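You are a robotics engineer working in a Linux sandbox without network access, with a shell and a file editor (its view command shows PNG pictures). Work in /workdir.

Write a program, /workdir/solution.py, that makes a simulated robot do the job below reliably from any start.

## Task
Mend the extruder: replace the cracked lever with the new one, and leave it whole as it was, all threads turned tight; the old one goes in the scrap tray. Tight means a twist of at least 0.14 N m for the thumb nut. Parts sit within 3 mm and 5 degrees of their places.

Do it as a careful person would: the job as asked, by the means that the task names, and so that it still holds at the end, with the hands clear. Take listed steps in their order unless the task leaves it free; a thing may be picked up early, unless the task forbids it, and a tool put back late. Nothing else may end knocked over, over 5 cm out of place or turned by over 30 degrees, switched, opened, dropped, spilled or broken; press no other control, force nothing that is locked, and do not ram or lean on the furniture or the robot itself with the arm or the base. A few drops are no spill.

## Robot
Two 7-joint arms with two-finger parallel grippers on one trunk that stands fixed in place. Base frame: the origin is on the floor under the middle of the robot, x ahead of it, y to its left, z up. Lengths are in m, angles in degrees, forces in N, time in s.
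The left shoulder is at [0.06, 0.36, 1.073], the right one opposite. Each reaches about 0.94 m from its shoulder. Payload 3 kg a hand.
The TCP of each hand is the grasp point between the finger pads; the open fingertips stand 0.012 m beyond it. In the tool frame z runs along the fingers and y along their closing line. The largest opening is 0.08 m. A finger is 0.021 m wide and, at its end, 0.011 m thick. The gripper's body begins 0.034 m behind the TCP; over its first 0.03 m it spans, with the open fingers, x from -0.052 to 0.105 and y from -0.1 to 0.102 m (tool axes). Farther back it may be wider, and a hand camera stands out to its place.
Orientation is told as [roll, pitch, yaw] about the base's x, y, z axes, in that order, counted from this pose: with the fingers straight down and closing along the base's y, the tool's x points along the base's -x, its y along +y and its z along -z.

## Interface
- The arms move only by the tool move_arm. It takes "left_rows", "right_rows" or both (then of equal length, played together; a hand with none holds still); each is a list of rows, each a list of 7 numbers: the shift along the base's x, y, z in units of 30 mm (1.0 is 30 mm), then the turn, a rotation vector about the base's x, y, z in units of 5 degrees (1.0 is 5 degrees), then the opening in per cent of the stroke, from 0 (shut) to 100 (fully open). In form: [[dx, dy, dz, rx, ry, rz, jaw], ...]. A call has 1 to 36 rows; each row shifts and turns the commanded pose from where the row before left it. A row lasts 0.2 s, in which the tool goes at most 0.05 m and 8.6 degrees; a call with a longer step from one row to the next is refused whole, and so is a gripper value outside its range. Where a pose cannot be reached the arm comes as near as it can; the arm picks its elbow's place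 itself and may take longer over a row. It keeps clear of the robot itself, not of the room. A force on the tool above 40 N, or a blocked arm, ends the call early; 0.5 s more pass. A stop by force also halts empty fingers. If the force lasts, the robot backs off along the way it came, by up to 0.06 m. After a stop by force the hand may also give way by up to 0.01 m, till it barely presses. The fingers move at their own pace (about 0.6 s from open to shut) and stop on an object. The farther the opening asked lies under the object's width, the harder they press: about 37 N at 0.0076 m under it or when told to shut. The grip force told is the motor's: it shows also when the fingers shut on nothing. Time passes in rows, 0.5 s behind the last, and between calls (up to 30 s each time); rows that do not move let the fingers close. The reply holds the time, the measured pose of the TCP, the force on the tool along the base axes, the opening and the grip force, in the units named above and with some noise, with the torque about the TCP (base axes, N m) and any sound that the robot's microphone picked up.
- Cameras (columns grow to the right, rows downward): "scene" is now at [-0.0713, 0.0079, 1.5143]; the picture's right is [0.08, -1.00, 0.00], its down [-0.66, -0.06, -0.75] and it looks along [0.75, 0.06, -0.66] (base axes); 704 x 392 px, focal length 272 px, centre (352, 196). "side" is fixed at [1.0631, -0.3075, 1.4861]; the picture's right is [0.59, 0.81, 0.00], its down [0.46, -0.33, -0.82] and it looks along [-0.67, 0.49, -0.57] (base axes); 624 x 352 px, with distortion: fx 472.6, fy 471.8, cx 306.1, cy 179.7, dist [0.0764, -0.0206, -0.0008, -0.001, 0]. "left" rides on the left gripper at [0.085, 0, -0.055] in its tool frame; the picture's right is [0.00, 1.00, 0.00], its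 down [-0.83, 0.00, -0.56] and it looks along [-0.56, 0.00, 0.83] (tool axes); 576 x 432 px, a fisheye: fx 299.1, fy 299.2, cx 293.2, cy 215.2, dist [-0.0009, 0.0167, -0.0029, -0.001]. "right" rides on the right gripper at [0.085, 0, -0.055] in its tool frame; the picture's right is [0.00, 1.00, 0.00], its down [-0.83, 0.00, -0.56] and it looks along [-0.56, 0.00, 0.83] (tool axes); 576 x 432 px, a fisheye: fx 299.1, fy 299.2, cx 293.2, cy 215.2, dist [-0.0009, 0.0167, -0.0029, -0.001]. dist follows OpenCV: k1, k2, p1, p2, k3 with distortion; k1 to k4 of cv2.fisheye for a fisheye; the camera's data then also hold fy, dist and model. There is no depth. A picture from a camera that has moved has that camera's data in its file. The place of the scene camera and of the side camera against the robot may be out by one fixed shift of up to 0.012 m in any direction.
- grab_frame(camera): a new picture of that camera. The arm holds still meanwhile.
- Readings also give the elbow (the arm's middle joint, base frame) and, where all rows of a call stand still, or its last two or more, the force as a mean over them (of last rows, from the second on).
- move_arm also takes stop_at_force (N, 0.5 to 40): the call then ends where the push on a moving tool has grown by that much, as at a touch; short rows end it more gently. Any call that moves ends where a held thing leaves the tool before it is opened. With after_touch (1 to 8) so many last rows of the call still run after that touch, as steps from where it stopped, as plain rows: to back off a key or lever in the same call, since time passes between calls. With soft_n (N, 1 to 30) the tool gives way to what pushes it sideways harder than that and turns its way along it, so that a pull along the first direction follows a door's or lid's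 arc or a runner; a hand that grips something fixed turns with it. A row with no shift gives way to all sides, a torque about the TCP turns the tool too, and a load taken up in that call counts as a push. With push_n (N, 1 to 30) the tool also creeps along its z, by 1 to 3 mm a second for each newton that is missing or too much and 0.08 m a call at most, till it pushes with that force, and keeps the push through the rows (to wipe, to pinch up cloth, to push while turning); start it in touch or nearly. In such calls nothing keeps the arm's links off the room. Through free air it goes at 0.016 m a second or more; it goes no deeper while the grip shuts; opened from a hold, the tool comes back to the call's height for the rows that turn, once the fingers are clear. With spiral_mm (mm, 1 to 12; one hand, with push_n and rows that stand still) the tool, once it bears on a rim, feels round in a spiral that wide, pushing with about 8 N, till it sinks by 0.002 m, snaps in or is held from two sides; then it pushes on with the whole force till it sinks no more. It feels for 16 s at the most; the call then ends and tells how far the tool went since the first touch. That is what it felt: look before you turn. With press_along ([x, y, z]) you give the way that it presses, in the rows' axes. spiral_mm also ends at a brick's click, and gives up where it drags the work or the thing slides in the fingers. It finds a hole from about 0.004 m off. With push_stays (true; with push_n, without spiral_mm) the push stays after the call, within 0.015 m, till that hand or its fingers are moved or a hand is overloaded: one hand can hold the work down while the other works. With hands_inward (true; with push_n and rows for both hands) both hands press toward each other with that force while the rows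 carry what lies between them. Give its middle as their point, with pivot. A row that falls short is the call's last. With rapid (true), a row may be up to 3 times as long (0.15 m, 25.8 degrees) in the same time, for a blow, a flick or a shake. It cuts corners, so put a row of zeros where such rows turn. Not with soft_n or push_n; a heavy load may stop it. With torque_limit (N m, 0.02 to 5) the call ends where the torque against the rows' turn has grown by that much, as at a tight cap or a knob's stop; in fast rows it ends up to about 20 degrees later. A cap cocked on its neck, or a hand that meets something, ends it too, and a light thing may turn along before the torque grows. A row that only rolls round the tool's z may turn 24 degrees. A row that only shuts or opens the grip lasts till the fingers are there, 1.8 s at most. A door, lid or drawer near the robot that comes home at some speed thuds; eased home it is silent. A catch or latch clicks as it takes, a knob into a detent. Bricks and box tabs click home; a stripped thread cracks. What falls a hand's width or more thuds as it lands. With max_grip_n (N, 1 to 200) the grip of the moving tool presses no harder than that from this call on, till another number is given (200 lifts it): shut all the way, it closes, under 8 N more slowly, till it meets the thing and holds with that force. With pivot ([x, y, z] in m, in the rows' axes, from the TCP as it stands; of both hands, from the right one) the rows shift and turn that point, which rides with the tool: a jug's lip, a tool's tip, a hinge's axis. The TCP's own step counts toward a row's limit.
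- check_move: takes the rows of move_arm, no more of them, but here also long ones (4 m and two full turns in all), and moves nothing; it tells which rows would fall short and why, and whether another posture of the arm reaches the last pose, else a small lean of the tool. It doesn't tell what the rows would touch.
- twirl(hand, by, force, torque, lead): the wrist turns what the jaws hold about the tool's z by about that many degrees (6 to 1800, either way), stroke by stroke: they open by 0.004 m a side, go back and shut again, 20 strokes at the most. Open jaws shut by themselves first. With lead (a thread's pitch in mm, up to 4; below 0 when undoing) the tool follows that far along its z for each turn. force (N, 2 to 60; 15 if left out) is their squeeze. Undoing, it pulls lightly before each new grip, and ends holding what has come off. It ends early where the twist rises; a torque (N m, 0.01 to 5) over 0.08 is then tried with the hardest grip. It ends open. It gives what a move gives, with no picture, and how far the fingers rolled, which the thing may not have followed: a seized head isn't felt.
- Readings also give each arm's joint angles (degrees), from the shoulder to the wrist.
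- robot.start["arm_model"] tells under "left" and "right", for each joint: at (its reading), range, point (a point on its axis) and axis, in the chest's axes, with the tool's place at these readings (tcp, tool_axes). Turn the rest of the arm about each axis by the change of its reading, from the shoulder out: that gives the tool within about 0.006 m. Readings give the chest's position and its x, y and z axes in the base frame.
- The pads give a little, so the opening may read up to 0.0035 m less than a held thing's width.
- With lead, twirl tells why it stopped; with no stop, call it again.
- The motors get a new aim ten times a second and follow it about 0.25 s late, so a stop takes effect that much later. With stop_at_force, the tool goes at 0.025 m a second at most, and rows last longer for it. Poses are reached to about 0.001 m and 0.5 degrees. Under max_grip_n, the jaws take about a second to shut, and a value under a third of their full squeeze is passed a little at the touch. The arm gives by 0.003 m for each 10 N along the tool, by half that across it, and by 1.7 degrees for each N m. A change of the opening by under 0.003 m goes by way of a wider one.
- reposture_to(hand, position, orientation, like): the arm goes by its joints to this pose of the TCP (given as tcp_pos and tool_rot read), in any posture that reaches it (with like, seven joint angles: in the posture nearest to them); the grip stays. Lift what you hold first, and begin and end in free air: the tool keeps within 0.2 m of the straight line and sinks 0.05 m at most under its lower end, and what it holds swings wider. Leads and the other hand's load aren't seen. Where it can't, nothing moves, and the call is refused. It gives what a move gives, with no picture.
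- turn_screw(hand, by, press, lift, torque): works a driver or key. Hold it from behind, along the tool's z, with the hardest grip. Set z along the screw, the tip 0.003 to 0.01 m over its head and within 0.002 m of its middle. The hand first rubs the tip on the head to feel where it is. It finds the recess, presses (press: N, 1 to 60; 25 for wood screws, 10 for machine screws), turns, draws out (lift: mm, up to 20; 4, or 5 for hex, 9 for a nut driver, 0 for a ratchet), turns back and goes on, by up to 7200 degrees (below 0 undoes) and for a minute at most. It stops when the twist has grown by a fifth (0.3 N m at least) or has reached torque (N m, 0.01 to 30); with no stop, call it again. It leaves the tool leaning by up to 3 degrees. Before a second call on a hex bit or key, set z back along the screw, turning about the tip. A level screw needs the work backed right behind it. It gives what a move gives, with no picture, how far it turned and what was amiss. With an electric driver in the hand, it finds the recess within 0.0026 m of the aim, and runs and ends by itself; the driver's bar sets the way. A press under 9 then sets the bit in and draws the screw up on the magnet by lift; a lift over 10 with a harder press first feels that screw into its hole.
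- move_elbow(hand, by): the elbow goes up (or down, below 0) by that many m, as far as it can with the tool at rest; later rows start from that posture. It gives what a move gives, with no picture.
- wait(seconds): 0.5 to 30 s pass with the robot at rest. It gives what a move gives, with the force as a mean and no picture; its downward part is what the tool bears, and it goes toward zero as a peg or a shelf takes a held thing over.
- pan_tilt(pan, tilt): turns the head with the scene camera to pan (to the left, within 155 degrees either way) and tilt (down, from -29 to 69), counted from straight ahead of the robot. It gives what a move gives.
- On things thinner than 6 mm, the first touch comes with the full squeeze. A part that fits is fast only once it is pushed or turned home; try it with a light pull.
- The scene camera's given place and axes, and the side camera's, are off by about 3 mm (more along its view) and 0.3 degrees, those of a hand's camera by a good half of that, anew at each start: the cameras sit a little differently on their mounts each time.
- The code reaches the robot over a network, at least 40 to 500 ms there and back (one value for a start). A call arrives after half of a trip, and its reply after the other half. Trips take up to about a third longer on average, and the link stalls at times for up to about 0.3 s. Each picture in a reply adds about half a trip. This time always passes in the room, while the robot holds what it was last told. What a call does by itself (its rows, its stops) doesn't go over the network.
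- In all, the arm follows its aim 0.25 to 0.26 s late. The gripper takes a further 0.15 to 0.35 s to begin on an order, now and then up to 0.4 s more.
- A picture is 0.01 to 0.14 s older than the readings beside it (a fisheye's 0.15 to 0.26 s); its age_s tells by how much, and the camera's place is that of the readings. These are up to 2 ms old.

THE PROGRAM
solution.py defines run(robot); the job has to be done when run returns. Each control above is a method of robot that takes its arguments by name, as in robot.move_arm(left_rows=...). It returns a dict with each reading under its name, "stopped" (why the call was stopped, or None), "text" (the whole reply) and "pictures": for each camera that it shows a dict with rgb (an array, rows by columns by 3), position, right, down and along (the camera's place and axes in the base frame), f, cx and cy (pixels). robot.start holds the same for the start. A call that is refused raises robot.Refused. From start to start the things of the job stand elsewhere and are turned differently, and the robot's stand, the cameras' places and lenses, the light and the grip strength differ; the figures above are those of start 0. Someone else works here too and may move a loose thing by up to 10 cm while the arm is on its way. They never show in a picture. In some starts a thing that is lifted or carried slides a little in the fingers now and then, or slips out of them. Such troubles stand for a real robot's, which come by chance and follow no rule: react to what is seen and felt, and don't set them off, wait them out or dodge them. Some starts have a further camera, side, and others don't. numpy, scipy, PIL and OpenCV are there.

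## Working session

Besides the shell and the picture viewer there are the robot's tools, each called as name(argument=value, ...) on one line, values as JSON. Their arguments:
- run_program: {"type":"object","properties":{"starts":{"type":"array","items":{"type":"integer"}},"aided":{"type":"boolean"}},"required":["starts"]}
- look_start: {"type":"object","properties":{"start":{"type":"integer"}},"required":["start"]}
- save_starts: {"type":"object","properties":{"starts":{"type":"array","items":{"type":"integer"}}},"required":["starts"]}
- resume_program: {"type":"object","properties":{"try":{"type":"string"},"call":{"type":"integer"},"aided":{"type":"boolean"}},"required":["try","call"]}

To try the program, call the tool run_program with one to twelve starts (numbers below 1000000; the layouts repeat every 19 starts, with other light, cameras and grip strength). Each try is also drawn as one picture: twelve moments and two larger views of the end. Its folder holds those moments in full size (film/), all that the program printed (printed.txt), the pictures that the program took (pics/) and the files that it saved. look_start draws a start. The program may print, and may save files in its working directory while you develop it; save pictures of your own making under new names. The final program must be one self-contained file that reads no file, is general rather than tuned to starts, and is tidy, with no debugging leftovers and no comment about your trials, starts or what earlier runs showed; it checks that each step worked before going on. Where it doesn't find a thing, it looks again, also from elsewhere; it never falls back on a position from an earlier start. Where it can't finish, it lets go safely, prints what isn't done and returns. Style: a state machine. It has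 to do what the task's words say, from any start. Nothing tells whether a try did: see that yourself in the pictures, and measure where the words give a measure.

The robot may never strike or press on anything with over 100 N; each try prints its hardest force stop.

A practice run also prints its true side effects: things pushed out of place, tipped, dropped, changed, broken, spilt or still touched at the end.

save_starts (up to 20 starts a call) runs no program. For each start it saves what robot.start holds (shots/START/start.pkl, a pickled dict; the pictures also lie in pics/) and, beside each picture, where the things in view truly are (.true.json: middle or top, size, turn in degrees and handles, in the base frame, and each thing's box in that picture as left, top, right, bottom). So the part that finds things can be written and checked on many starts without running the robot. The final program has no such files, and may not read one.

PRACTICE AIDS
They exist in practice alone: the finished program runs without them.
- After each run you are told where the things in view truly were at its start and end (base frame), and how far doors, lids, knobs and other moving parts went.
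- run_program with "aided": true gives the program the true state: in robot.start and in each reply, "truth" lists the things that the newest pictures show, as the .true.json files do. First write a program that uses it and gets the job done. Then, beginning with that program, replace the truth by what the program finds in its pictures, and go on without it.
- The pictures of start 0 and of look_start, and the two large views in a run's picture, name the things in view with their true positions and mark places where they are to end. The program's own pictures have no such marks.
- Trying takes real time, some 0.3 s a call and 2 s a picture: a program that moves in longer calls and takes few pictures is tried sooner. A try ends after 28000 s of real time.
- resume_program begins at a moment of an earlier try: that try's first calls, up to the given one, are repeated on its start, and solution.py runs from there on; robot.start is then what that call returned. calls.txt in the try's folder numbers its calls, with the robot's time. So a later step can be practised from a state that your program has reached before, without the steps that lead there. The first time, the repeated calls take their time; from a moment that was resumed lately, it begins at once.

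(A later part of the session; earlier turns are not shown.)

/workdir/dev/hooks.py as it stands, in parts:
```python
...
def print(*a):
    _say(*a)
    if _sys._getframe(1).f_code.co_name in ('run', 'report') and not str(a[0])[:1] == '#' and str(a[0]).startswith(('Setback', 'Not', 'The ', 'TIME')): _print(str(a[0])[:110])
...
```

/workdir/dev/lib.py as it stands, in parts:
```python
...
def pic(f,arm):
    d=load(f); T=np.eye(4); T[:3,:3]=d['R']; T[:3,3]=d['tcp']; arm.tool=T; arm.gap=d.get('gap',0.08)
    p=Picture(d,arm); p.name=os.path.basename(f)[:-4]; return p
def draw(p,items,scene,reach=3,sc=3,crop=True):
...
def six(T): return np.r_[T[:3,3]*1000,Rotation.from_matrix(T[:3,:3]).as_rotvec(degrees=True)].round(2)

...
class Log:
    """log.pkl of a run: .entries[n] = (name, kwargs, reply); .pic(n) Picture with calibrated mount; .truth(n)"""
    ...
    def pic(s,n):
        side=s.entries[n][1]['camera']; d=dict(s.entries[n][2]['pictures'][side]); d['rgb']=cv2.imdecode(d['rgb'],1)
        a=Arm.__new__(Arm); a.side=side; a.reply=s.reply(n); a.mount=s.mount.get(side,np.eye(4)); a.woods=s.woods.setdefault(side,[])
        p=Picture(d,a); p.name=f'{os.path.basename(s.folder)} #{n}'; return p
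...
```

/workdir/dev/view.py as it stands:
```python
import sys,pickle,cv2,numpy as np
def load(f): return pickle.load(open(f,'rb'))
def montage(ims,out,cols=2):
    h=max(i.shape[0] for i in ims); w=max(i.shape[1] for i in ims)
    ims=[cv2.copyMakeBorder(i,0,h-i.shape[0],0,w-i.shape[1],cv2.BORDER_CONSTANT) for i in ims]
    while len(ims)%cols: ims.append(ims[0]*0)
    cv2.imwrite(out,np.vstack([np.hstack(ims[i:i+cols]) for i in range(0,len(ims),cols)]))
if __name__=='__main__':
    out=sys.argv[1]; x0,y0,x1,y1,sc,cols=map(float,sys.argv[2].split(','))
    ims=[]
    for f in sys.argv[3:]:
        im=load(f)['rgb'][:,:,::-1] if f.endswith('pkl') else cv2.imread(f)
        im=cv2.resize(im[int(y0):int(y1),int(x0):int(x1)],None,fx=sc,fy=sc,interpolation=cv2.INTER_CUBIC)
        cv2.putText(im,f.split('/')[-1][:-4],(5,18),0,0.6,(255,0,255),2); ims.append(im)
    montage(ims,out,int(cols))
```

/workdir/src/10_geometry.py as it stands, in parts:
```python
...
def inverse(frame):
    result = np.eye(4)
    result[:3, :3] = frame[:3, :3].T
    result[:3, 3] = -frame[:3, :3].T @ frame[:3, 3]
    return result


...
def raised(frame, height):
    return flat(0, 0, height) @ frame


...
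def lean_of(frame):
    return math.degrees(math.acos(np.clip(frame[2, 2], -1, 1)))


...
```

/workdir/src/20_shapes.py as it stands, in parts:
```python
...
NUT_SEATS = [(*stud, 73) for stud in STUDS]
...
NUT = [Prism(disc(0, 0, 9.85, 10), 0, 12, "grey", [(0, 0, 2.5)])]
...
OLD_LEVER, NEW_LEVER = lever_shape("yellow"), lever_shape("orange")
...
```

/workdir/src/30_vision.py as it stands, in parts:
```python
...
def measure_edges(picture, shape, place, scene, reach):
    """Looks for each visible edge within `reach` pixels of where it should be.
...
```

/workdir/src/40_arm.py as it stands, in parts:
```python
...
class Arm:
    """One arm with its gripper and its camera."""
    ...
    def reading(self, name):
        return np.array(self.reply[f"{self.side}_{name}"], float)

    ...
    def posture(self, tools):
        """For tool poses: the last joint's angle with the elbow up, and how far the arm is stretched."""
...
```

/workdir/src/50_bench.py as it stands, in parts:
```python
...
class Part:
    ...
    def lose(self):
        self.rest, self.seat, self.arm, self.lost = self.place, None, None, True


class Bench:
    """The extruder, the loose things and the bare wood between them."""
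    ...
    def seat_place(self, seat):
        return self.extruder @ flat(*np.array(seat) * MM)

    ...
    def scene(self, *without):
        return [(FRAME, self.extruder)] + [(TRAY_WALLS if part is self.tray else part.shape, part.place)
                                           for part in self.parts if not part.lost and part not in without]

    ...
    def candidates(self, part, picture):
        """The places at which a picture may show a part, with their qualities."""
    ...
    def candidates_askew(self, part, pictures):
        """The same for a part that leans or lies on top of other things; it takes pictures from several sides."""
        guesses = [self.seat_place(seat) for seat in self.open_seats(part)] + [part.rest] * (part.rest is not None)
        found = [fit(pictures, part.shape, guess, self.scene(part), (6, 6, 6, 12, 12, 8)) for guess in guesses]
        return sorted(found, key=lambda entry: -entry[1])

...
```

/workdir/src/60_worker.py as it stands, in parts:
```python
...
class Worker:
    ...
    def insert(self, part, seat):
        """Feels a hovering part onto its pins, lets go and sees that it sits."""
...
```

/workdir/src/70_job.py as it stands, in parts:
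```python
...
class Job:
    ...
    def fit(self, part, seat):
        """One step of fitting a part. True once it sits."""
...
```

```bash
cd /workdir && awk '/^#258 /,/^#330 /' runs/018_start42/trace.txt | grep -v "go<\|raise_el" | cut -c1-200 | head -60
```

```text
#258 477.9 R _slipping<carry<hover n11 d[97.04 63.93 67.8 ] r-10 | [ 572.4  -35.4 1000.7] [0.0, 0.0, 81.2] F[0.1, -0.4, 0.0] T-0.01 g20.5/0 j3 17 j7 -45
#259 479.4 R shift<_slipping<carry n1 d[0. 0. 0.] r0 | [ 572.3  -35.5 1000.6] [-0.1, -0.1, 81.2] F[-0.02, 0.02, 0.21] T-0.02 g0.0/30 j3 17 j7 -45
Setback (tighten the thumb nuts): injected
Recover
#260 480.8 R shift<set_fingers<recover n1 d[0. 0. 0.] r0 | [ 572.3  -35.5 1000.6] [-0.1, -0.1, 81.2] F[-0.07, -0.21, 0.22] T-0.01 g5.9/0 j3 17 j7 -45
#261 481.8 R follow<_slipping<go n1 d[ 0.    0.   24.06] r0 | [ 572.   -35.8 1024.9] [0.0, -0.1, 81.2] F[0.2, -0.6, -1.7] T0.04 g5.9/0 j3 17 j7 -46
Tighten the thumb nuts
   plan direct thumb nut 0.1s cost 0.8 right grip [ 0.02  0.05 14.36] lean [0.   0.37 0.  ] yaw 72 -> uv [-30. -16.  99.] 144
#262 483.8 R follow<_slipping<go n4 d[ -48.06 -128.5    -0.24] r15 | [ 523.6 -163.7 1024.7] [0.6, 0.1, 95.8] F[0.7, -0.6, -0.7] T0.01 g30.0/0 j3 14 j7 -74
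#263 485.8 R follow<_slipping<go n6 d[  0.34  -0.6  -83.27] r0 | [ 524.3 -164.1  941.9] [0.6, 0.2, 95.8] F[0.6, -0.4, -0.7] T-0.03 g30.0/0 j3 14 j7 -72
#265  R look<take<carry_out
      TRUE thumb nut ((0.532, -0.063, 0.906), -171.0, 0)
   fit recognise<sight<take grey q 0.90 at [ 523.97 -163.44  905.04] yaw 23.2 lean 0.7 moved [ 0.11  0.86 -0.03 -0.03 -0.01 -0.7 ]
#266 489.8 R follow<_slipping<go n6 d[ -0.35   0.87 -28.1 ] r-1 | [ 523.6 -163.5  913.4] [0.5, -0.3, 95.3] F[0.4, 0.6, 0.1] T0.0 g30.0/0 j3 14 j7 -71
#267 491.2 R shift<set_fingers<take n1 d[0. 0. 0.] r0 | [ 523.7 -163.7  913.3] [0.5, -0.3, 95.3] F[-0.17, 0.1, -0.16] T0.03 g19.1/42 j3 14 j7 -71
#268 492.8 R shift<take<carry_out n4 d[ 0.  0. 20.] r0 | [ 524.5 -163.6  934.1] [0.4, -0.3, 95.3] F[0.8, 0.3, 0.4] T0.0 g19.1/43 j3 14 j7 -72
   plan direct thumb nut 0.0s cost 0.2 right grip [ 0.01  0.03 14.36] lean [0.   0.37 0.  ] yaw 72 -> uv [-30. -16.  99.] 144
#269 497.5 R follow<_slipping<carry n18 d[116.31 173.43  72.91] r-14 | [ 639.8    9.  1006. ] [0.1, 0.5, 81.3] F[0.1, -0.5, 0.1] T-0.02 g19.1/41 j3 16 j7 -44
#271  R look<check_hold<hover
      TRUE thumb nut ((0.64, 0.008, 0.999), -102.0, 1)
   fit check_hold<hover<fit_nuts grey q 0.85 at [640.11  10.04 997.9 ] yaw 9.3 lean 0.2 moved [-1.32 -0.04  0.04 -0.    0.09  0.01]
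   fit check_hold<hover<fit_nuts grey q 0.83 at [640.06   9.76 998.  ] yaw 9.3 lean 1.3 moved [-1.2  -0.03 -0.07 -0.    1.18  0.03]
#272 503.9 R roll<start_thread<fit_nuts n18 d[1.06 2.1  0.  ] r145 | [ 642.1   10.7 1006.4] [-0.1, 0.5, -134.1] F[-0.3, 0.0, -0.1] T0.02 g19.1/42 j3 39 j7 -181
#273 505.4 R follow<_slipping<go n3 d[ -0.37  -0.   -10.84] r0 | [641.1  11.3 995.3] [-0.1, 0.4, -133.9] F[0.8, 0.2, 0.2] T0.02 g19.1/42 j3 39 j7 -180
#274 506.6 R shift<align<centre_over n2 d[ 0.62 -0.64  0.  ] r0 | [642.2  10.1 995.5] [-0.1, 0.4, -134.0] F[-0.8, 0.2, 0.2] T-0.01 g19.1/42 j3 39 j7 -181
#275 507.8 R shift<align<centre_over n2 d[-0.47  0.56  0.  ] r0 | [641.1  11.3 995.5] [-0.1, 0.4, -133.9] F[0.2, -0.7, 0.5] T0.05 g19.1/41 j3 39 j7 -180
#276 509.9 R shift<sink<start_thread n9 d[  0.     0.   -10.44] r0 | [641.4  10.6 989.2] [0.1, 0.5, -133.9] F[-0.3, 0.3, 1.2] T-0.04 g19.2/42 j3 39 j7 -180 STOP stopped in row 6 (right hand): the forc
      TRUE thumb nut ((0.641, 0.01, 0.982), 44.0, 0)
#277 510.9 R shift<start_thread<fit_nuts n1 d[ 0.   0.  -0.8] r0 | [641.4  10.6 989.2] [0.1, 0.3, -133.5] F[0.8, 0.1, 1.7] T0.03 g19.2/42 j3 39 j7 -181
#278 518.8 R roll<stroke<start_thread n35 d[-1.58  0.16  0.  ] r-284 | [640.3  10.5 988.7] [0.1, 0.4, -58.0] F[2.3, -1.3, 0.7] T0.04 g19.2/42 j3 -5 j7 89
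#279 520.4 R shift<is_held_back<start_thread n6 d[0. 0. 8.] r0 | [640.3  10.5 988.7] [0.1, 0.4, -57.7] F[0.4, 1.0, -0.2] T-0.03 g19.2/42 j3 -5 j7 88 STOP stopped in row 3 (right hand): the force on th
      TRUE thumb nut ((0.641, 0.01, 0.982), 121.0, 0)
#280 521.8 R shift<set_fingers<start_thread n1 d[0. 0. 0.] r0 | [639.6  11.8 988.7] [0.1, 0.4, -57.7] F[0.47, 0.33, 0.07] T-0.01 g26.1/0 j3 -5 j7 88
#281 523.9 R follow<_slipping<go n1 d[ 0.    0.   35.96] r0 | [ 639.3   10.6 1024.4] [0.2, 0.1, -57.7] F[0.1, -0.3, 0.5] T0.0 g28.0/0 j3 -5 j7 89
#282 530.9 R follow<_slipping<go n31 d[ 1.51 -0.8   0.26] r252 | [ 639.5   11.  1024.3] [-0.3, 0.1, -165.2] F[-0.5, -0.5, -0.6] T0.02 g28.0/0 j3 33 j7 -152
#283 532.4 R follow<_slipping<go n2 d[  1.31  -1.2  -19.64] r-1 | [ 640.6   10.  1005.1] [0.1, -0.2, -166.0] F[-0.5, -0.2, 1.3] T-0.01 g28.0/0 j3 32 j7 -151
#284 534.0 R follow<_slipping<go n4 d[  0.21  -0.2  -18.44] r0 | [641.8  10.  986. ] [-0.3, 0.0, -166.0] F[0.2, 0.6, -0.2] T0.01 g28.0/0 j3 32 j7 -151
#285 535.2 R roll<regrip<tighten n2 d[0. 0. 0.] r36 | [641.4   9.5 986.3] [-0.1, 0.1, -129.3] F[0.4, -0.4, -0.6] T0.0 g28.0/0 j3 38 j7 -185
#286 536.2 R shift<regrip<tighten n1 d[-0.59  0.3   3.06] r0 | [641.5  10.5 989.5] [-0.2, 0.1, -129.7] F[-0.1, 0.4, -0.9] T0.0 g28.0/0 j3 38 j7 -185
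#287 537.9 R shift<set_fingers<regrip n1 d[0. 0. 0.] r0 | [641.2  10.6 989.3] [-0.2, 0.1, -129.8] F[0.3, 0.61, 0.03] T-0.02 g19.2/17 j3 38 j7 -185
#288 541.4 R roll<stroke<tighten n13 d[0. 0. 0.] r-288 | [640.3  10.6 988.7] [-0.3, 0.4, -57.7] F[-5.5, -0.9, -0.1] T0.0 g19.2/17 j3 -6 j7 88
#289 543.3 R shift<set_fingers<regrip n1 d[0. 0. 0.] r0 | [640.3  10.6 988.8] [-0.2, 0.4, -57.9] F[-0.32, 0.11, -0.52] T-0.04 g25.3/0 j3 -6 j7 88
#290 546.3 R roll<regrip<tighten n11 d[0. 0. 0.] r252 | [640.7  10.1 989.9] [-0.1, 0.4, -164.9] F[-0.3, -0.6, 0.3] T-0.03 g25.3/0 j3 34 j7 -151
#291 547.3 R shift<regrip<tighten n1 d[ 0.11 -0.3  -1.15] r0 | [640.5  10.1 988.9] [-0.2, 0.4, -165.5] F[-0.5, 0.2, 0.3] T-0.01 g25.3/0 j3 34 j7 -150
#292 549.1 R shift<set_fingers<regrip n1 d[0. 0. 0.] r0 | [640.5  10.  989. ] [-0.1, 0.4, -165.5] F[-0.27, -0.17, 0.08] T-0.01 g19.5/16 j3 34 j7 -150
#293 552.2 R roll<stroke<tighten n11 d[-0.  0.  0.] r-253 | [640.4  10.1 988.4] [0.1, 0.1, -59.2] F[0.5, 0.6, 0.7] T0.01 g19.5/16 j3 -5 j7 90
#294 553.6 R shift<set_fingers<regrip n1 d[0. 0. 0.] r0 | [640.4  10.1 988.4] [0.1, 0.1, -59.1] F[-0.08, 0.04, -0.28] T0.01 g25.4/0 j3 -5 j7 90
#295 556.8 R roll<regrip<tighten n11 d[ 0. -0.  0.] r252 | [640.7   9.8 988.7] [0.1, 0.3, -167.0] F[0.0, -0.4, -0.3] T-0.01 g25.4/0 j3 33 j7 -149
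#296 558.6 R shift<set_fingers<regrip n1 d[0. 0. 0.] r0 | [640.6  10.1 988.6] [0.1, 0.3, -167.2] F[-0.16, -0.03, 0.13] T0.04 g19.5/16 j3 33 j7 -149
#297 561.7 R roll<stroke<tighten n11 d[ 0. -0.  0.] r-252 | [640.4  10.2 987.9] [-0.1, 0.1, -59.5] F[-4.5, -0.4, 0.3] T-0.03 g19.5/16 j3 -6 j7 90
#298 563.1 R shift<set_fingers<regrip n1 d[0. 0. 0.] r0 | [641.7  10.2 987.8] [-0.1, 0.1, -59.5] F[-1.41, -0.35, -0.22] T0.0 g25.6/0 j3 -6 j7 90
#299 566.1 R roll<regrip<tighten n11 d[ 0. -0.  0.] r252 | [640.7  10.2 988.9] [0.1, 0.3, -167.0] F[0.3, 0.3, -0.2] T-0.02 g25.6/0 j3 34 j7 -149
#300 567.2 R shift<regrip<tighten n1 d[ 0.11 -0.4  -1.21] r0 | [641.4   8.9 987.8] [0.0, 0.3, -167.5] F[-0.5, 0.2, -0.5] T0.0 g25.6/0 j3 34 j7 -148
#301 568.8 R shift<set_fingers<regrip n1 d[0. 0. 0.] r0 | [640.9  10.3 987.2] [0.0, 0.3, -167.4] F[0.52, 1.57, 0.06] T0.0 g19.2/16 j3 34 j7 -148
#302 571.8 R roll<stroke<tighten n11 d[ 0. -0.  0.] r-251 | [640.4  10.3 986.7] [0.0, 0.2, -58.9] F[0.1, 3.9, 0.4] T-0.02 g19.2/16 j3 -5 j7 90
#303 573.3 R shift<set_fingers<regrip n1 d[0. 0. 0.] r0 | [641.1  10.  987.7] [0.0, 0.2, -58.9] F[-0.17, 1.07, -0.77] T-0.03 g25.3/0 j3 -5 j7 90
#304 576.3 R roll<regrip<tighten n11 d[0. 0. 0.] r252 | [640.3  10.  987.1] [-0.1, 0.5, -165.9] F[-0.1, 1.3, 0.3] T-0.01 g25.3/0 j3 34 j7 -150
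#305 578.1 R shift<set_fingers<regrip n1 d[0. 0. 0.] r0 | [640.5  10.1 987.1] [-0.3, 0.0, -166.7] F[-1.69, 0.12, 0.2] T0.01 g19.6/16 j3 34 j7 -150
#306 580.2 R roll<stroke<tighten n11 d[ 0. -0.  0.] r-253 | [640.6  10.  987. ] [-0.2, 0.0, 79.8] F[-1.6, -1.0, -0.4] T0.09 g19.3/15 j3 15 j7 -42 STOP stopped in row 7 (right hand): the torque grew by
      TRUE extruder cover ((0.632, -0.023, 0.975), -135.0, 0)
```

```bash
cd /workdir && grep -m2 "out of reach" runs/018_start38/trace.txt | cut -c150-500; python3 - <<'E'
import sys; sys.path.insert(0,'dev')
from lib import *
for d in sorted(glob.glob('runs/01[358]_*')):
    L=Log(os.path.basename(d))
    class R: start=L.entries[0][2]
    for n,(name,k,r) in enumerate(L.entries):
        if name=='move_arm' and isinstance(r,dict) and 'out of reach' in r['text']:
            side='left' if 'left_rows' in k else 'right'; a=Arm(R,side); a.reply=r
            t=[l for l in r['text'].split('\n') if 'out of reach' in l][0]
            print(d[5:],n,side,len(k[side+'_rows']),np.round(a.posture(a.tool),3),a.reading('joint angles').round(),t[55:170])
E
```

```text
-11 !right hand out of reach, approached as far as the arm can: row 7 (row 7: the arm is stretched; short by 0.004 m and 6.0 degrees)
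j7 -12 !right hand out of reach, approached as far as the arm can: row 1 (row 1: the arm is stretched; short by 0.003 m and 5.0 degrees)
018_start38 195 right 20 [-18.719   0.719] [ 26.  65.  24.  22.  -9. 104. -11.] an: row 7 (row 7: the arm is stretched; short by 0.004 m and 6.0 degrees)
018_start38 196 right 14 [-19.944   0.719] [ 25.  62.  24.  28.  -9. 102. -12.] an: row 1 (row 1: the arm is stretched; short by 0.003 m and 5.0 degrees)
018_start38 204 right 20 [-19.121   0.719] [ 27.  61.  16.  28.  -2. 101. -13.] an: row 7 (row 7: the arm is stretched; short by 0.004 m and 7.0 degrees)
018_start38 205 right 14 [-19.956   0.72 ] [ 27.  60.  16.  30.  -2. 101. -14.] an: row 1 (row 1: the arm is stretched; short by 0.003 m and 6.0 degrees)
018_start38 213 right 20 [-19.672   0.719] [ 28.  64.  15.  22.  -2. 104. -14.] an: row 7 (row 7: the arm is stretched; short by 0.003 m and 5.0 degrees)
018_start38 214 right 14 [-21.042   0.72 ] [ 28.  60.  15.  28.  -1. 101. -15.] an: row 1 (row 1: the arm is stretched; short by 0.003 m and 5.0 degrees)
018_start38 222 right 20 [-18.577   0.72 ] [ 28.  62.  14.  26.  -0. 102. -12.] an: row 7 (row 7: the arm is stretched; short by 0.002 m and 6.0 degrees)
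018_start38 223 right 14 [-19.953   0.719] [ 29.  63.  14.  23.  -1. 104. -14.] an: row 1 (row 1: the arm is stretched; short by 0.002 m and 5.0 degrees)
018_start38 231 right 20 [-19.035   0.72 ] [ 27.  60.  15.  29.  -0. 101. -13.] an: row 7 (row 7: the arm is stretched; short by 0.004 m and 7.0 degrees)
018_start38 232 right 14 [-19.756   0.719] [ 28.  60.  15.  30.  -1. 101. -14.] an: row 1 (row 1: the arm is stretched; short by 0.003 m and 6.0 degrees)
```

```bash
cd /workdir && awk '/^DROP thumb/,/^#195 /' runs/018_start39/trace.txt | grep -v "follow<\|raise_el" | cut -c1-170 | grep -v "TRUE scrap\|TRUE new\|TRUE crack\|TRUE extr" | head -50; awk '/^DROP cracked lever uv . *78/,/^Setback .*no way/' runs/018_start39/trace.txt | grep -v "go n\|raise_el\|look<view" | cut -c1-200 | head -70
```

```text
DROP thumb nut uv [ 30. -16.  98.]
#124 243.7 L _slipping<carry<hover n12 d[0.05 0.03 6.65] r-88 | [ 598.    37.1 1006.5] [0.0, -0.3, -26.0] F[0.0, -0.5, 0.2] T0.03 g20.8/0 j3 13 j7 8
#125 245.1 L shift<_slipping<carry n1 d[0. 0. 0.] r0 | [ 598.    37.2 1006.5] [-0.1, -0.3, -25.7] F[-0.01, 0.2, -0.01] T0.01 g0.1/31 j3 13 j7 8
Setback (undo the thumb nuts): injected
Recover
#126 246.6 L shift<set_fingers<recover n1 d[0. 0. 0.] r0 | [ 598.    37.2 1006.5] [-0.1, -0.3, -25.7] F[0.08, 0.08, -0.15] T-0.01 g5.9/0 j3 13 j7 8
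Undo the thumb nuts
#130  L look<view<view_by_any_arm
      TRUE thumb nut ((0.598, 0.038, 0.982), -103.0, 0)
#134  L look<view<view_by_any_arm
#139  L look<view<view_by_any_arm
   fit recognise<hunt<_hunt_once grey q 0.18 at [ 520.09 -171.81  907.87] yaw -0.5 lean 0.3 moved [-0.09 -2.04  1.5   0.2  -0.26  0.13]
#142  L look<view<view_by_any_arm
#147  L look<view<view_by_any_arm
   fit recognise<hunt<_hunt_once grey q 0.15 at [ 521.31 -168.47  905.47] yaw 18.4 lean 0.5 moved [ 1.47  1.26 -0.89 -0.47  0.25 -0.35]
#151  L look<view<view_by_any_arm
#155  R look<view<calibrate
#159  R look<view<calibrate
#162  R look<view<calibrate
#166  R look<view<calibrate
#169  R look<view<calibrate
   calibrated right q 0.78 mount [ 1.13  1.37  0.25 -0.16  0.26  0.13] extruder [ 631.23   47.61  900.05   -0.     -0.   -134.92] from [ 630.64   48.21  900.38   -0.     
#174  R look<view<view_by_any_arm
#177  R look<view<view_by_any_arm
   fit recognise<hunt<_hunt_once grey q 0.32 at [ 843.4  -111.92  907.21] yaw 19.5 lean 0.6 moved [-1.53  1.74  0.79  0.05  0.61  0.95]
#180  R look<view<view_by_any_arm
#183  R look<view<view_by_any_arm
   fit recognise<hunt<_hunt_once grey q 0.43 at [ 840.51 -112.14  907.72] yaw 0.2 lean 0.3 moved [-4.32  1.46  1.29 -0.22 -0.17  0.26]
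#188  L look<view<view_by_any_arm
#191  L look<view<view_by_any_arm
#194  L look<view<view_by_any_arm
   fit recognise<hunt<_hunt_once grey q 0.88 at [597.87  38.21 982.25] yaw -137.8 lean 3.0 moved [-0.03 -0.11  0.29  0.46 -0.04 -0.44]
DROP cracked lever uv [ 78. 130.  45.]
#275 502.3 R _slipping<carry<hover n5 d[ 0.02 -0.26 -0.71] r1 | [ 648.3 -128.7  952.6] [0.0, -12.6, 52.6] F[-0.09, -0.13, 0.0] T-0.01 g12.1/0 j3 22 j7 -33
#276 503.7 R shift<_slipping<carry n1 d[0. 0. 0.] r0 | [ 648.3 -128.7  952.6] [0.0, -12.6, 52.6] F[-0.09, 0.13, -0.26] T-0.01 g0.0/30 j3 22 j7 -33
Setback (put the cracked lever in the scrap tray): injected
Recover
#277 505.1 R shift<set_fingers<recover n1 d[0. 0. 0.] r0 | [ 648.3 -128.7  952.6] [0.0, -12.6, 52.6] F[0.22, 0.12, -0.02] T-0.01 g5.8/0 j3 22 j7 -33
Put the cracked lever in the scrap tray
      TRUE cracked lever ((0.669, -0.098, 0.91), -128.0, 0)
   fit recognise<hunt<_hunt_once yellow q 0.39 at [682.52 -85.22 911.36] yaw 52.2 lean 93.9 moved [-0.4  -1.45 -2.12 -1.97 -3.35 -0.21]
   fit recognise<hunt<_hunt_once yellow q 0.73 at [669.22 -98.33 910.1 ] yaw -128.0 lean 2.9 moved [-0.24  0.22  0.08  1.91  2.15 -0.03]
Fit the new lever
   plan direct new lever 0.5s cost 0.9 right grip [73.67  0.   14.34] lean [ 0. -8.  0.] yaw 180 -> uv [18.08 12.85 60.  ] 0
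#309  R look<take<carry_out
   fit recognise<sight<take orange q 0.62 at [549.1   -2.26 906.14] yaw -92.4 lean 0.1 moved [ 0.35 -1.09 -0.05 -0.07  0.03 -0.34]
#312 567.9 R shift<align<take n2 d[0.26 0.9  0.  ] r0 | [549.9 -38.1 914.4] [-0.2, -7.8, 87.4] F[-0.1, 0.1, 0.4] T0.0 g21.6/0 j3 32 j7 -52
#313 569.3 R shift<set_fingers<take n1 d[0. 0. 0.] r0 | [549.9 -38.1 914.3] [0.3, -7.8, 87.3] F[0.17, 0.25, -0.35] T-0.01 g9.7/40 j3 32 j7 -52
#314 570.9 R shift<take<carry_out n4 d[ 0.  0. 20.] r0 | [549.5 -38.8 933.2] [0.3, -7.8, 87.3] F[0.2, 0.0, -0.7] T-0.02 g9.7/40 j3 33 j7 -53
   plan direct new lever 0.0s cost 0.1 right grip [73.87  0.   14.19] lean [ 0. -8.  0.] yaw 180 -> uv [18.08 12.85 60.  ] 0
DROP new lever uv [ 94. -23.  94.]
#315 574.4 R _slipping<carry<hover n12 d[22.88 26.19 69.04] r-42 | [ 572.1  -11.2 1003.4] [-0.1, -7.7, 45.6] F[-0.4, 0.6, -0.7] T0.01 g12.1/0 j3 28 j7 -7
#316 575.6 R shift<_slipping<carry n1 d[0. 0. 0.] r0 | [ 572.1  -11.2 1003.6] [-0.2, -7.8, 45.6] F[-0.07, 0.03, -0.19] T-0.01 g0.0/31 j3 28 j7 -7
Setback (fit the new lever): injected
Recover
#317 577.2 R shift<set_fingers<recover n1 d[0. 0. 0.] r0 | [ 572.1  -11.2 1003.6] [-0.2, -7.8, 45.6] F[-0.27, 0.09, 0.13] T-0.01 g6.0/0 j3 28 j7 -7
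Fit the new lever
      TRUE new lever ((0.556, 0.005, 0.911), -124.0, 7)
   fit recognise<hunt<_hunt_once orange q 0.88 at [556.42   4.82 911.43] yaw -124.1 lean 6.9 moved [-0.95  0.38  5.37  4.25 -5.48  1.74]
   plan direct new lever 0.4s cost 1.3 right grip [71.54  0.   13.92] lean [-0.    6.91  0.  ] yaw 180 -> uv [18.08 12.85 60.  ] 0
#335  R look<take<carry_out
      TRUE new lever ((0.612, -0.06, 0.906), -89.0, 0)
   fit recognise<sight<take orange q 0.11 at [555.92   1.09 911.4 ] yaw -126.1 lean 6.9 moved [-0.5  -3.73 -0.04 -0.01  0.02 -1.94]
   fit recognise<sight<take orange q 0.96 at [611.8  -60.18 905.93] yaw -88.5 lean 0.0 moved [ 0.07  0.05 -0.06 -0.05  0.01 -0.05]
   fit recognise<sight<take orange q 0.95 at [616.22 -60.18 905.84] yaw -88.4 lean 180.0 moved [ 0.13  0.03 -0.1  -0.03 -0.   -0.03]
   plan direct new lever 0.6s cost 4.1 left grip [72.5  0.  13. ] lean [0. 0. 0.] yaw 0 -> uv [18.08 12.85 60.  ] 0
#342  L look<take<carry_out
   fit recognise<sight<take orange q 0.84 at [611.22 -60.01 906.06] yaw -88.5 lean 0.1 moved [-0.58  0.17  0.14 -0.02 -0.05 -0.01]
#345 632.0 L shift<set_fingers<take n1 d[0. 0. 0.] r0 | [615.2 -93.5 915.9] [0.1, -0.5, -118.4] F[1.08, -0.07, 3.63] T0.0 g12.9/40 j3 -5 j7 -82
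#346 633.4 L shift<set_fingers<take n1 d[0. 0. 0.] r0 | [614.8 -93.4 915.7] [0.3, -0.5, -118.4] F[0.38, 0.06, 3.49] T-0.01 g36.0/0 j3 -5 j7 -82
Setback (fit the new lever): the fingers missed the new lever
Recover
Fit the new lever
   plan direct new lever 0.5s cost 3.9 left grip [72.5  0.  13. ] lean [0. 0. 0.] yaw 0 -> uv [18.08 12.85 60.  ] 0
#350  L look<take<carry_out
      TRUE new lever ((0.628, -0.061, 0.906), -117.0, 0)
      TRUE cracked lever ((0.667, -0.091, 0.91), -119.0, 0)
      TRUE scrap tray ((0.67, -0.096, 0.911), -119.0, 0)
   fit recognise<sight<take orange q 0.06 at [610.34 -59.58 906.05] yaw -90.5 lean 0.1 moved [-0.88  0.43 -0.01  0.01 -0.   -2.01]
   fit recognise<sight<take orange q 0.77 at [627.38 -60.79 906.23] yaw -117.4 lean 0.0 moved [ 0.01  0.01  0.08  0.02 -0.02  0.01]
   fit recognise<sight<take orange q 0.73 at [631.21 -62.76 906.27] yaw -117.4 lean 180.0 moved [ 0.02  0.02  0.1   0.03 -0.01  0.01]
   plan direct new lever 6.5s cost inf None
   plan stopover new lever 6.9s cost inf None
   plan direct new lever 5.7s cost inf None
Setback (fit the new lever): there is no way to move the new lever
```

```bash
cd /workdir && python3 - <<'E'
import sys; sys.path.insert(0,'dev')
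from lib import *
L=Log('018_start39'); P={n:L.pic(n) for n in L.frames}
p=P[335]; b=Bench(L.E); ims=[]
for q in b.parts: q.lose() if q.rest is not None else None
c=b.candidates(b.new_lever,p)
for pl,q in c[:3]:
    pl,q=fit([p],NEW_LEVER,pl,b.scene(),(4,4,.3,.3,.3,5)); print(q,lean_of(pl))
    for piece in NEW_LEVER:
        e=measure_edges(p,[piece],pl,b.scene()+[(NEW_LEVER,pl)],2); print('   ',len(e.points),e.worth.sum(),e.wanted)
    ims.append(draw(p,[(NEW_LEVER,pl)],b.scene()+[(NEW_LEVER,pl)],sc=4))
ims.append(p.rgb[:,:,::-1].astype(np.uint8))
H=max(i.shape[0] for i in ims); cv2.imwrite('/tmp/a.png',np.hstack([np.pad(i,((0,H-i.shape[0]),(0,4),(0,0))) for i in ims]))
E
```

```text
0.956913786823571 0.0457275153588678
    25 0.9087301587301586 0.9087301587301587
    84 0.84 0.85
    10 0.3846153846153846 0.4230769230769231
0.9533191969434152 179.96587430558904
    26 0.9285714285714285 0.9285714285714286
    84 0.7924528301886792 0.8584905660377359
    0 0.0 0.0
0.5784281442805758 0.02011920730802119
    24 0.6153846153846154 1.13151364764268
    71 0.7634408602150539 0.8387096774193549
    0 0.0 0.0
```

View /tmp/a.png

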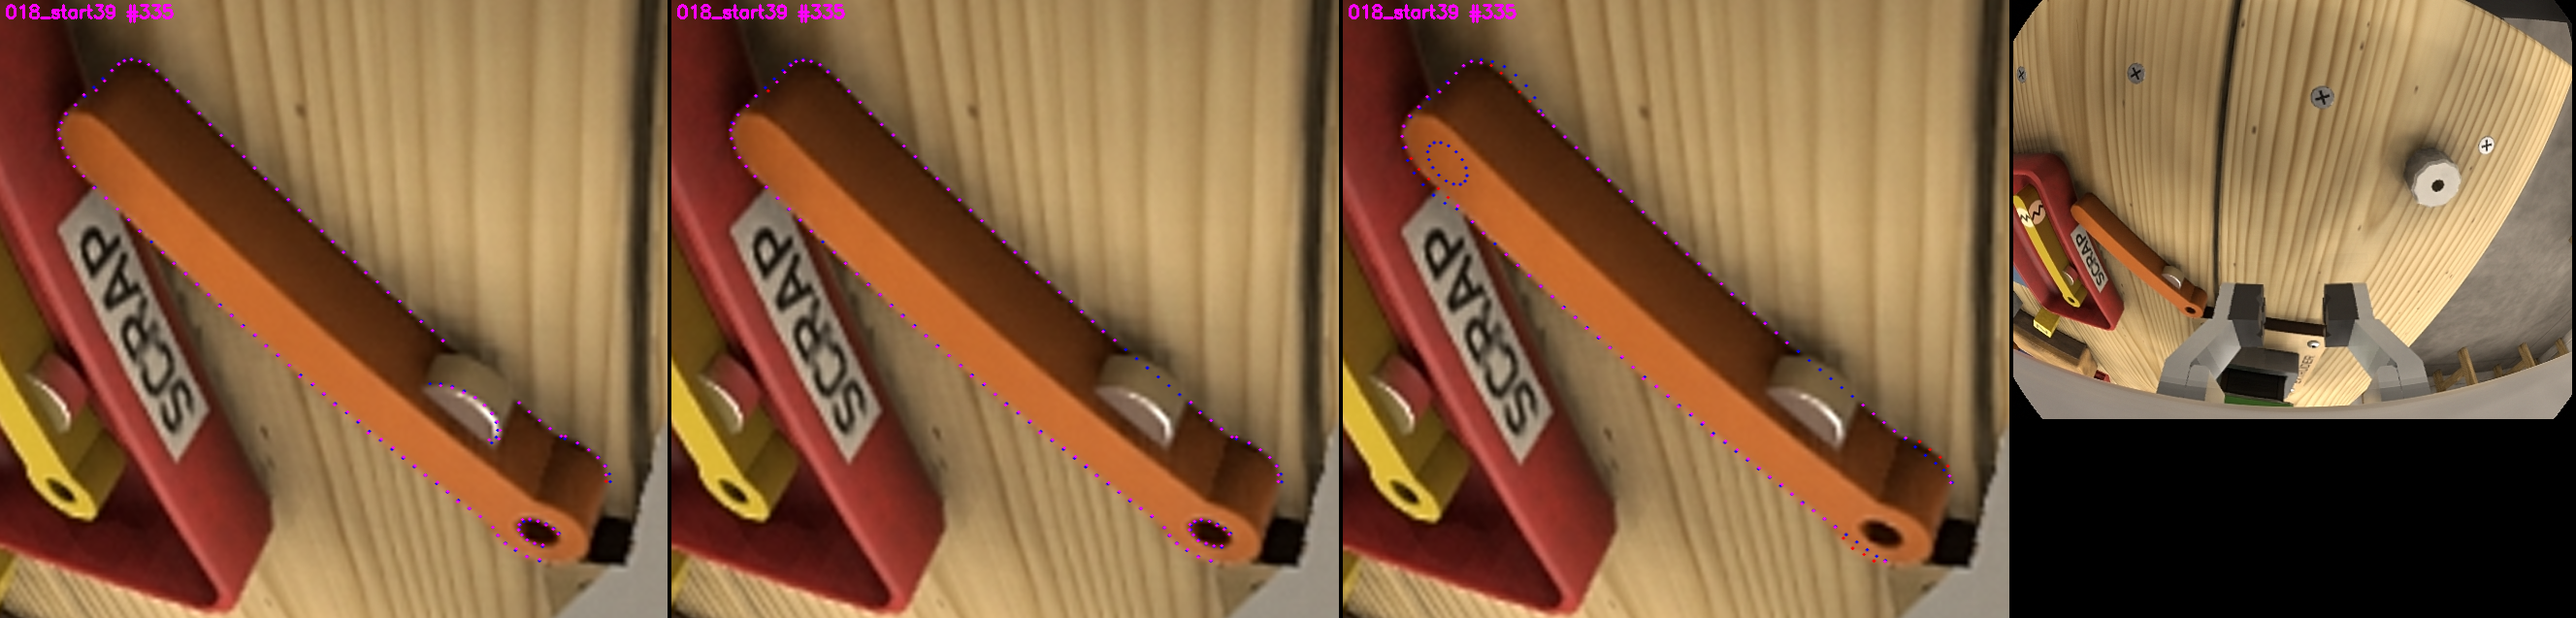

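```bash
cd /workdir && grep -n "fit(\|candidates(\|extruder_in(" src/*.py | grep -v "def \|self.fit(" | cut -c1-190; python3 - <<'E'
import sys; sys.path.insert(0,'dev')
from lib import *
L=Log('018_start39'); P={n:L.pic(n) for n in L.frames}
b=Bench(L.E); ims=[]
for q in b.nuts: q.lose()
nut=b.nuts[0]; nut.rest=raised(b.seat_place(NUT_SEATS[1]),0.02)
ps=[P[130],P[134],P[142]]
for pl,q in b.candidates_askew(nut,ps): print(six(inverse(b.extruder)@pl),q)
g=raised(b.seat_place(NUT_SEATS[1]),0.003)
for s in ((6,6,6,12,12,8),(3,3,3,1,1,8)):
  for rr in ((8,4,2,2),(4,2,2)):
    pl,q=fit(ps,NUT,g,b.scene(nut),s,reaches=rr); print(six(inverse(b.extruder)@pl),q)
ims=[draw(p,[(NUT,pl)],b.scene()+[(NUT,pl)],sc=8) for p in ps]
H=max(i.shape[0] for i in ims); cv2.imwrite('/tmp/a.png',np.hstack([np.pad(i,((0,H-i.shape[0]),(0,4),(0,0))) for i in ims]))
E
```

```text
src/30_vision.py:338:                    found.append(fit([picture], EXTRUDER, guess @ flat(0, 0, 0, half_turn), [],
src/50_bench.py:112:                found.append(fit([picture], part.shape, guess, scene, (5, 5, 0.3, 0, 0, 8), reaches=(5, 3, 2)))
src/50_bench.py:118:        found = [fit(pictures, part.shape, guess, self.scene(part), (6, 6, 6, 12, 12, 8)) for guess in guesses]
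src/60_worker.py:129:                guesses = [place for picture in pictures for place, _ in bench.candidates(part, picture)[:2]]
src/60_worker.py:136:        fits = [fit(pictures, part.shape, guess, self.bench.scene(part), spread) for guess in guesses]
src/60_worker.py:146:            near = [place for place, _ in self.bench.candidates(part, picture) if apart(place, picture.camera) < 0.17]
src/60_worker.py:167:            found = bench.candidates(part, picture)[:3]
src/60_worker.py:186:            return fit([picture], part.shape, arm.tool @ slide @ part.held, self.bench.scene(part), spread,
src/60_worker.py:297:        place, quality = fit(pictures, part.shape, part.place, self.bench.scene(part), (2, 2, 2, 2, 2, 3))
src/70_job.py:60:            place, quality = extruder_in(picture)
[ 29.49 -16.74  75.56   1.79   1.35  -0.69] 0.9106813175827625
[-29.22 -16.87  72.36   1.31   1.66  -0.17] 0.22828822949696925
[ 29.21 -16.24  93.19  -1.28  -3.43  -0.26] 0.14649905770375277
[ 30.6  -17.19  77.38   1.65  -0.08  -0.06] 0.9268310018927752
[ 30.57 -17.2   77.26   1.46  -0.26   0.13] 0.925983622919607
[ 29.99 -17.19  76.16   0.02  -0.    -0.61] 0.912968729330125
[ 29.91 -17.12  76.03   0.    -0.02  -1.07] 0.9134165816368016
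```

View /tmp/a.png

```text
read_image /tmp/a.png failed: ret.returncode=1, ret.stderr=b'convert: the picture is 9709x3456 pixels; each side may be at most 4096\n'
```

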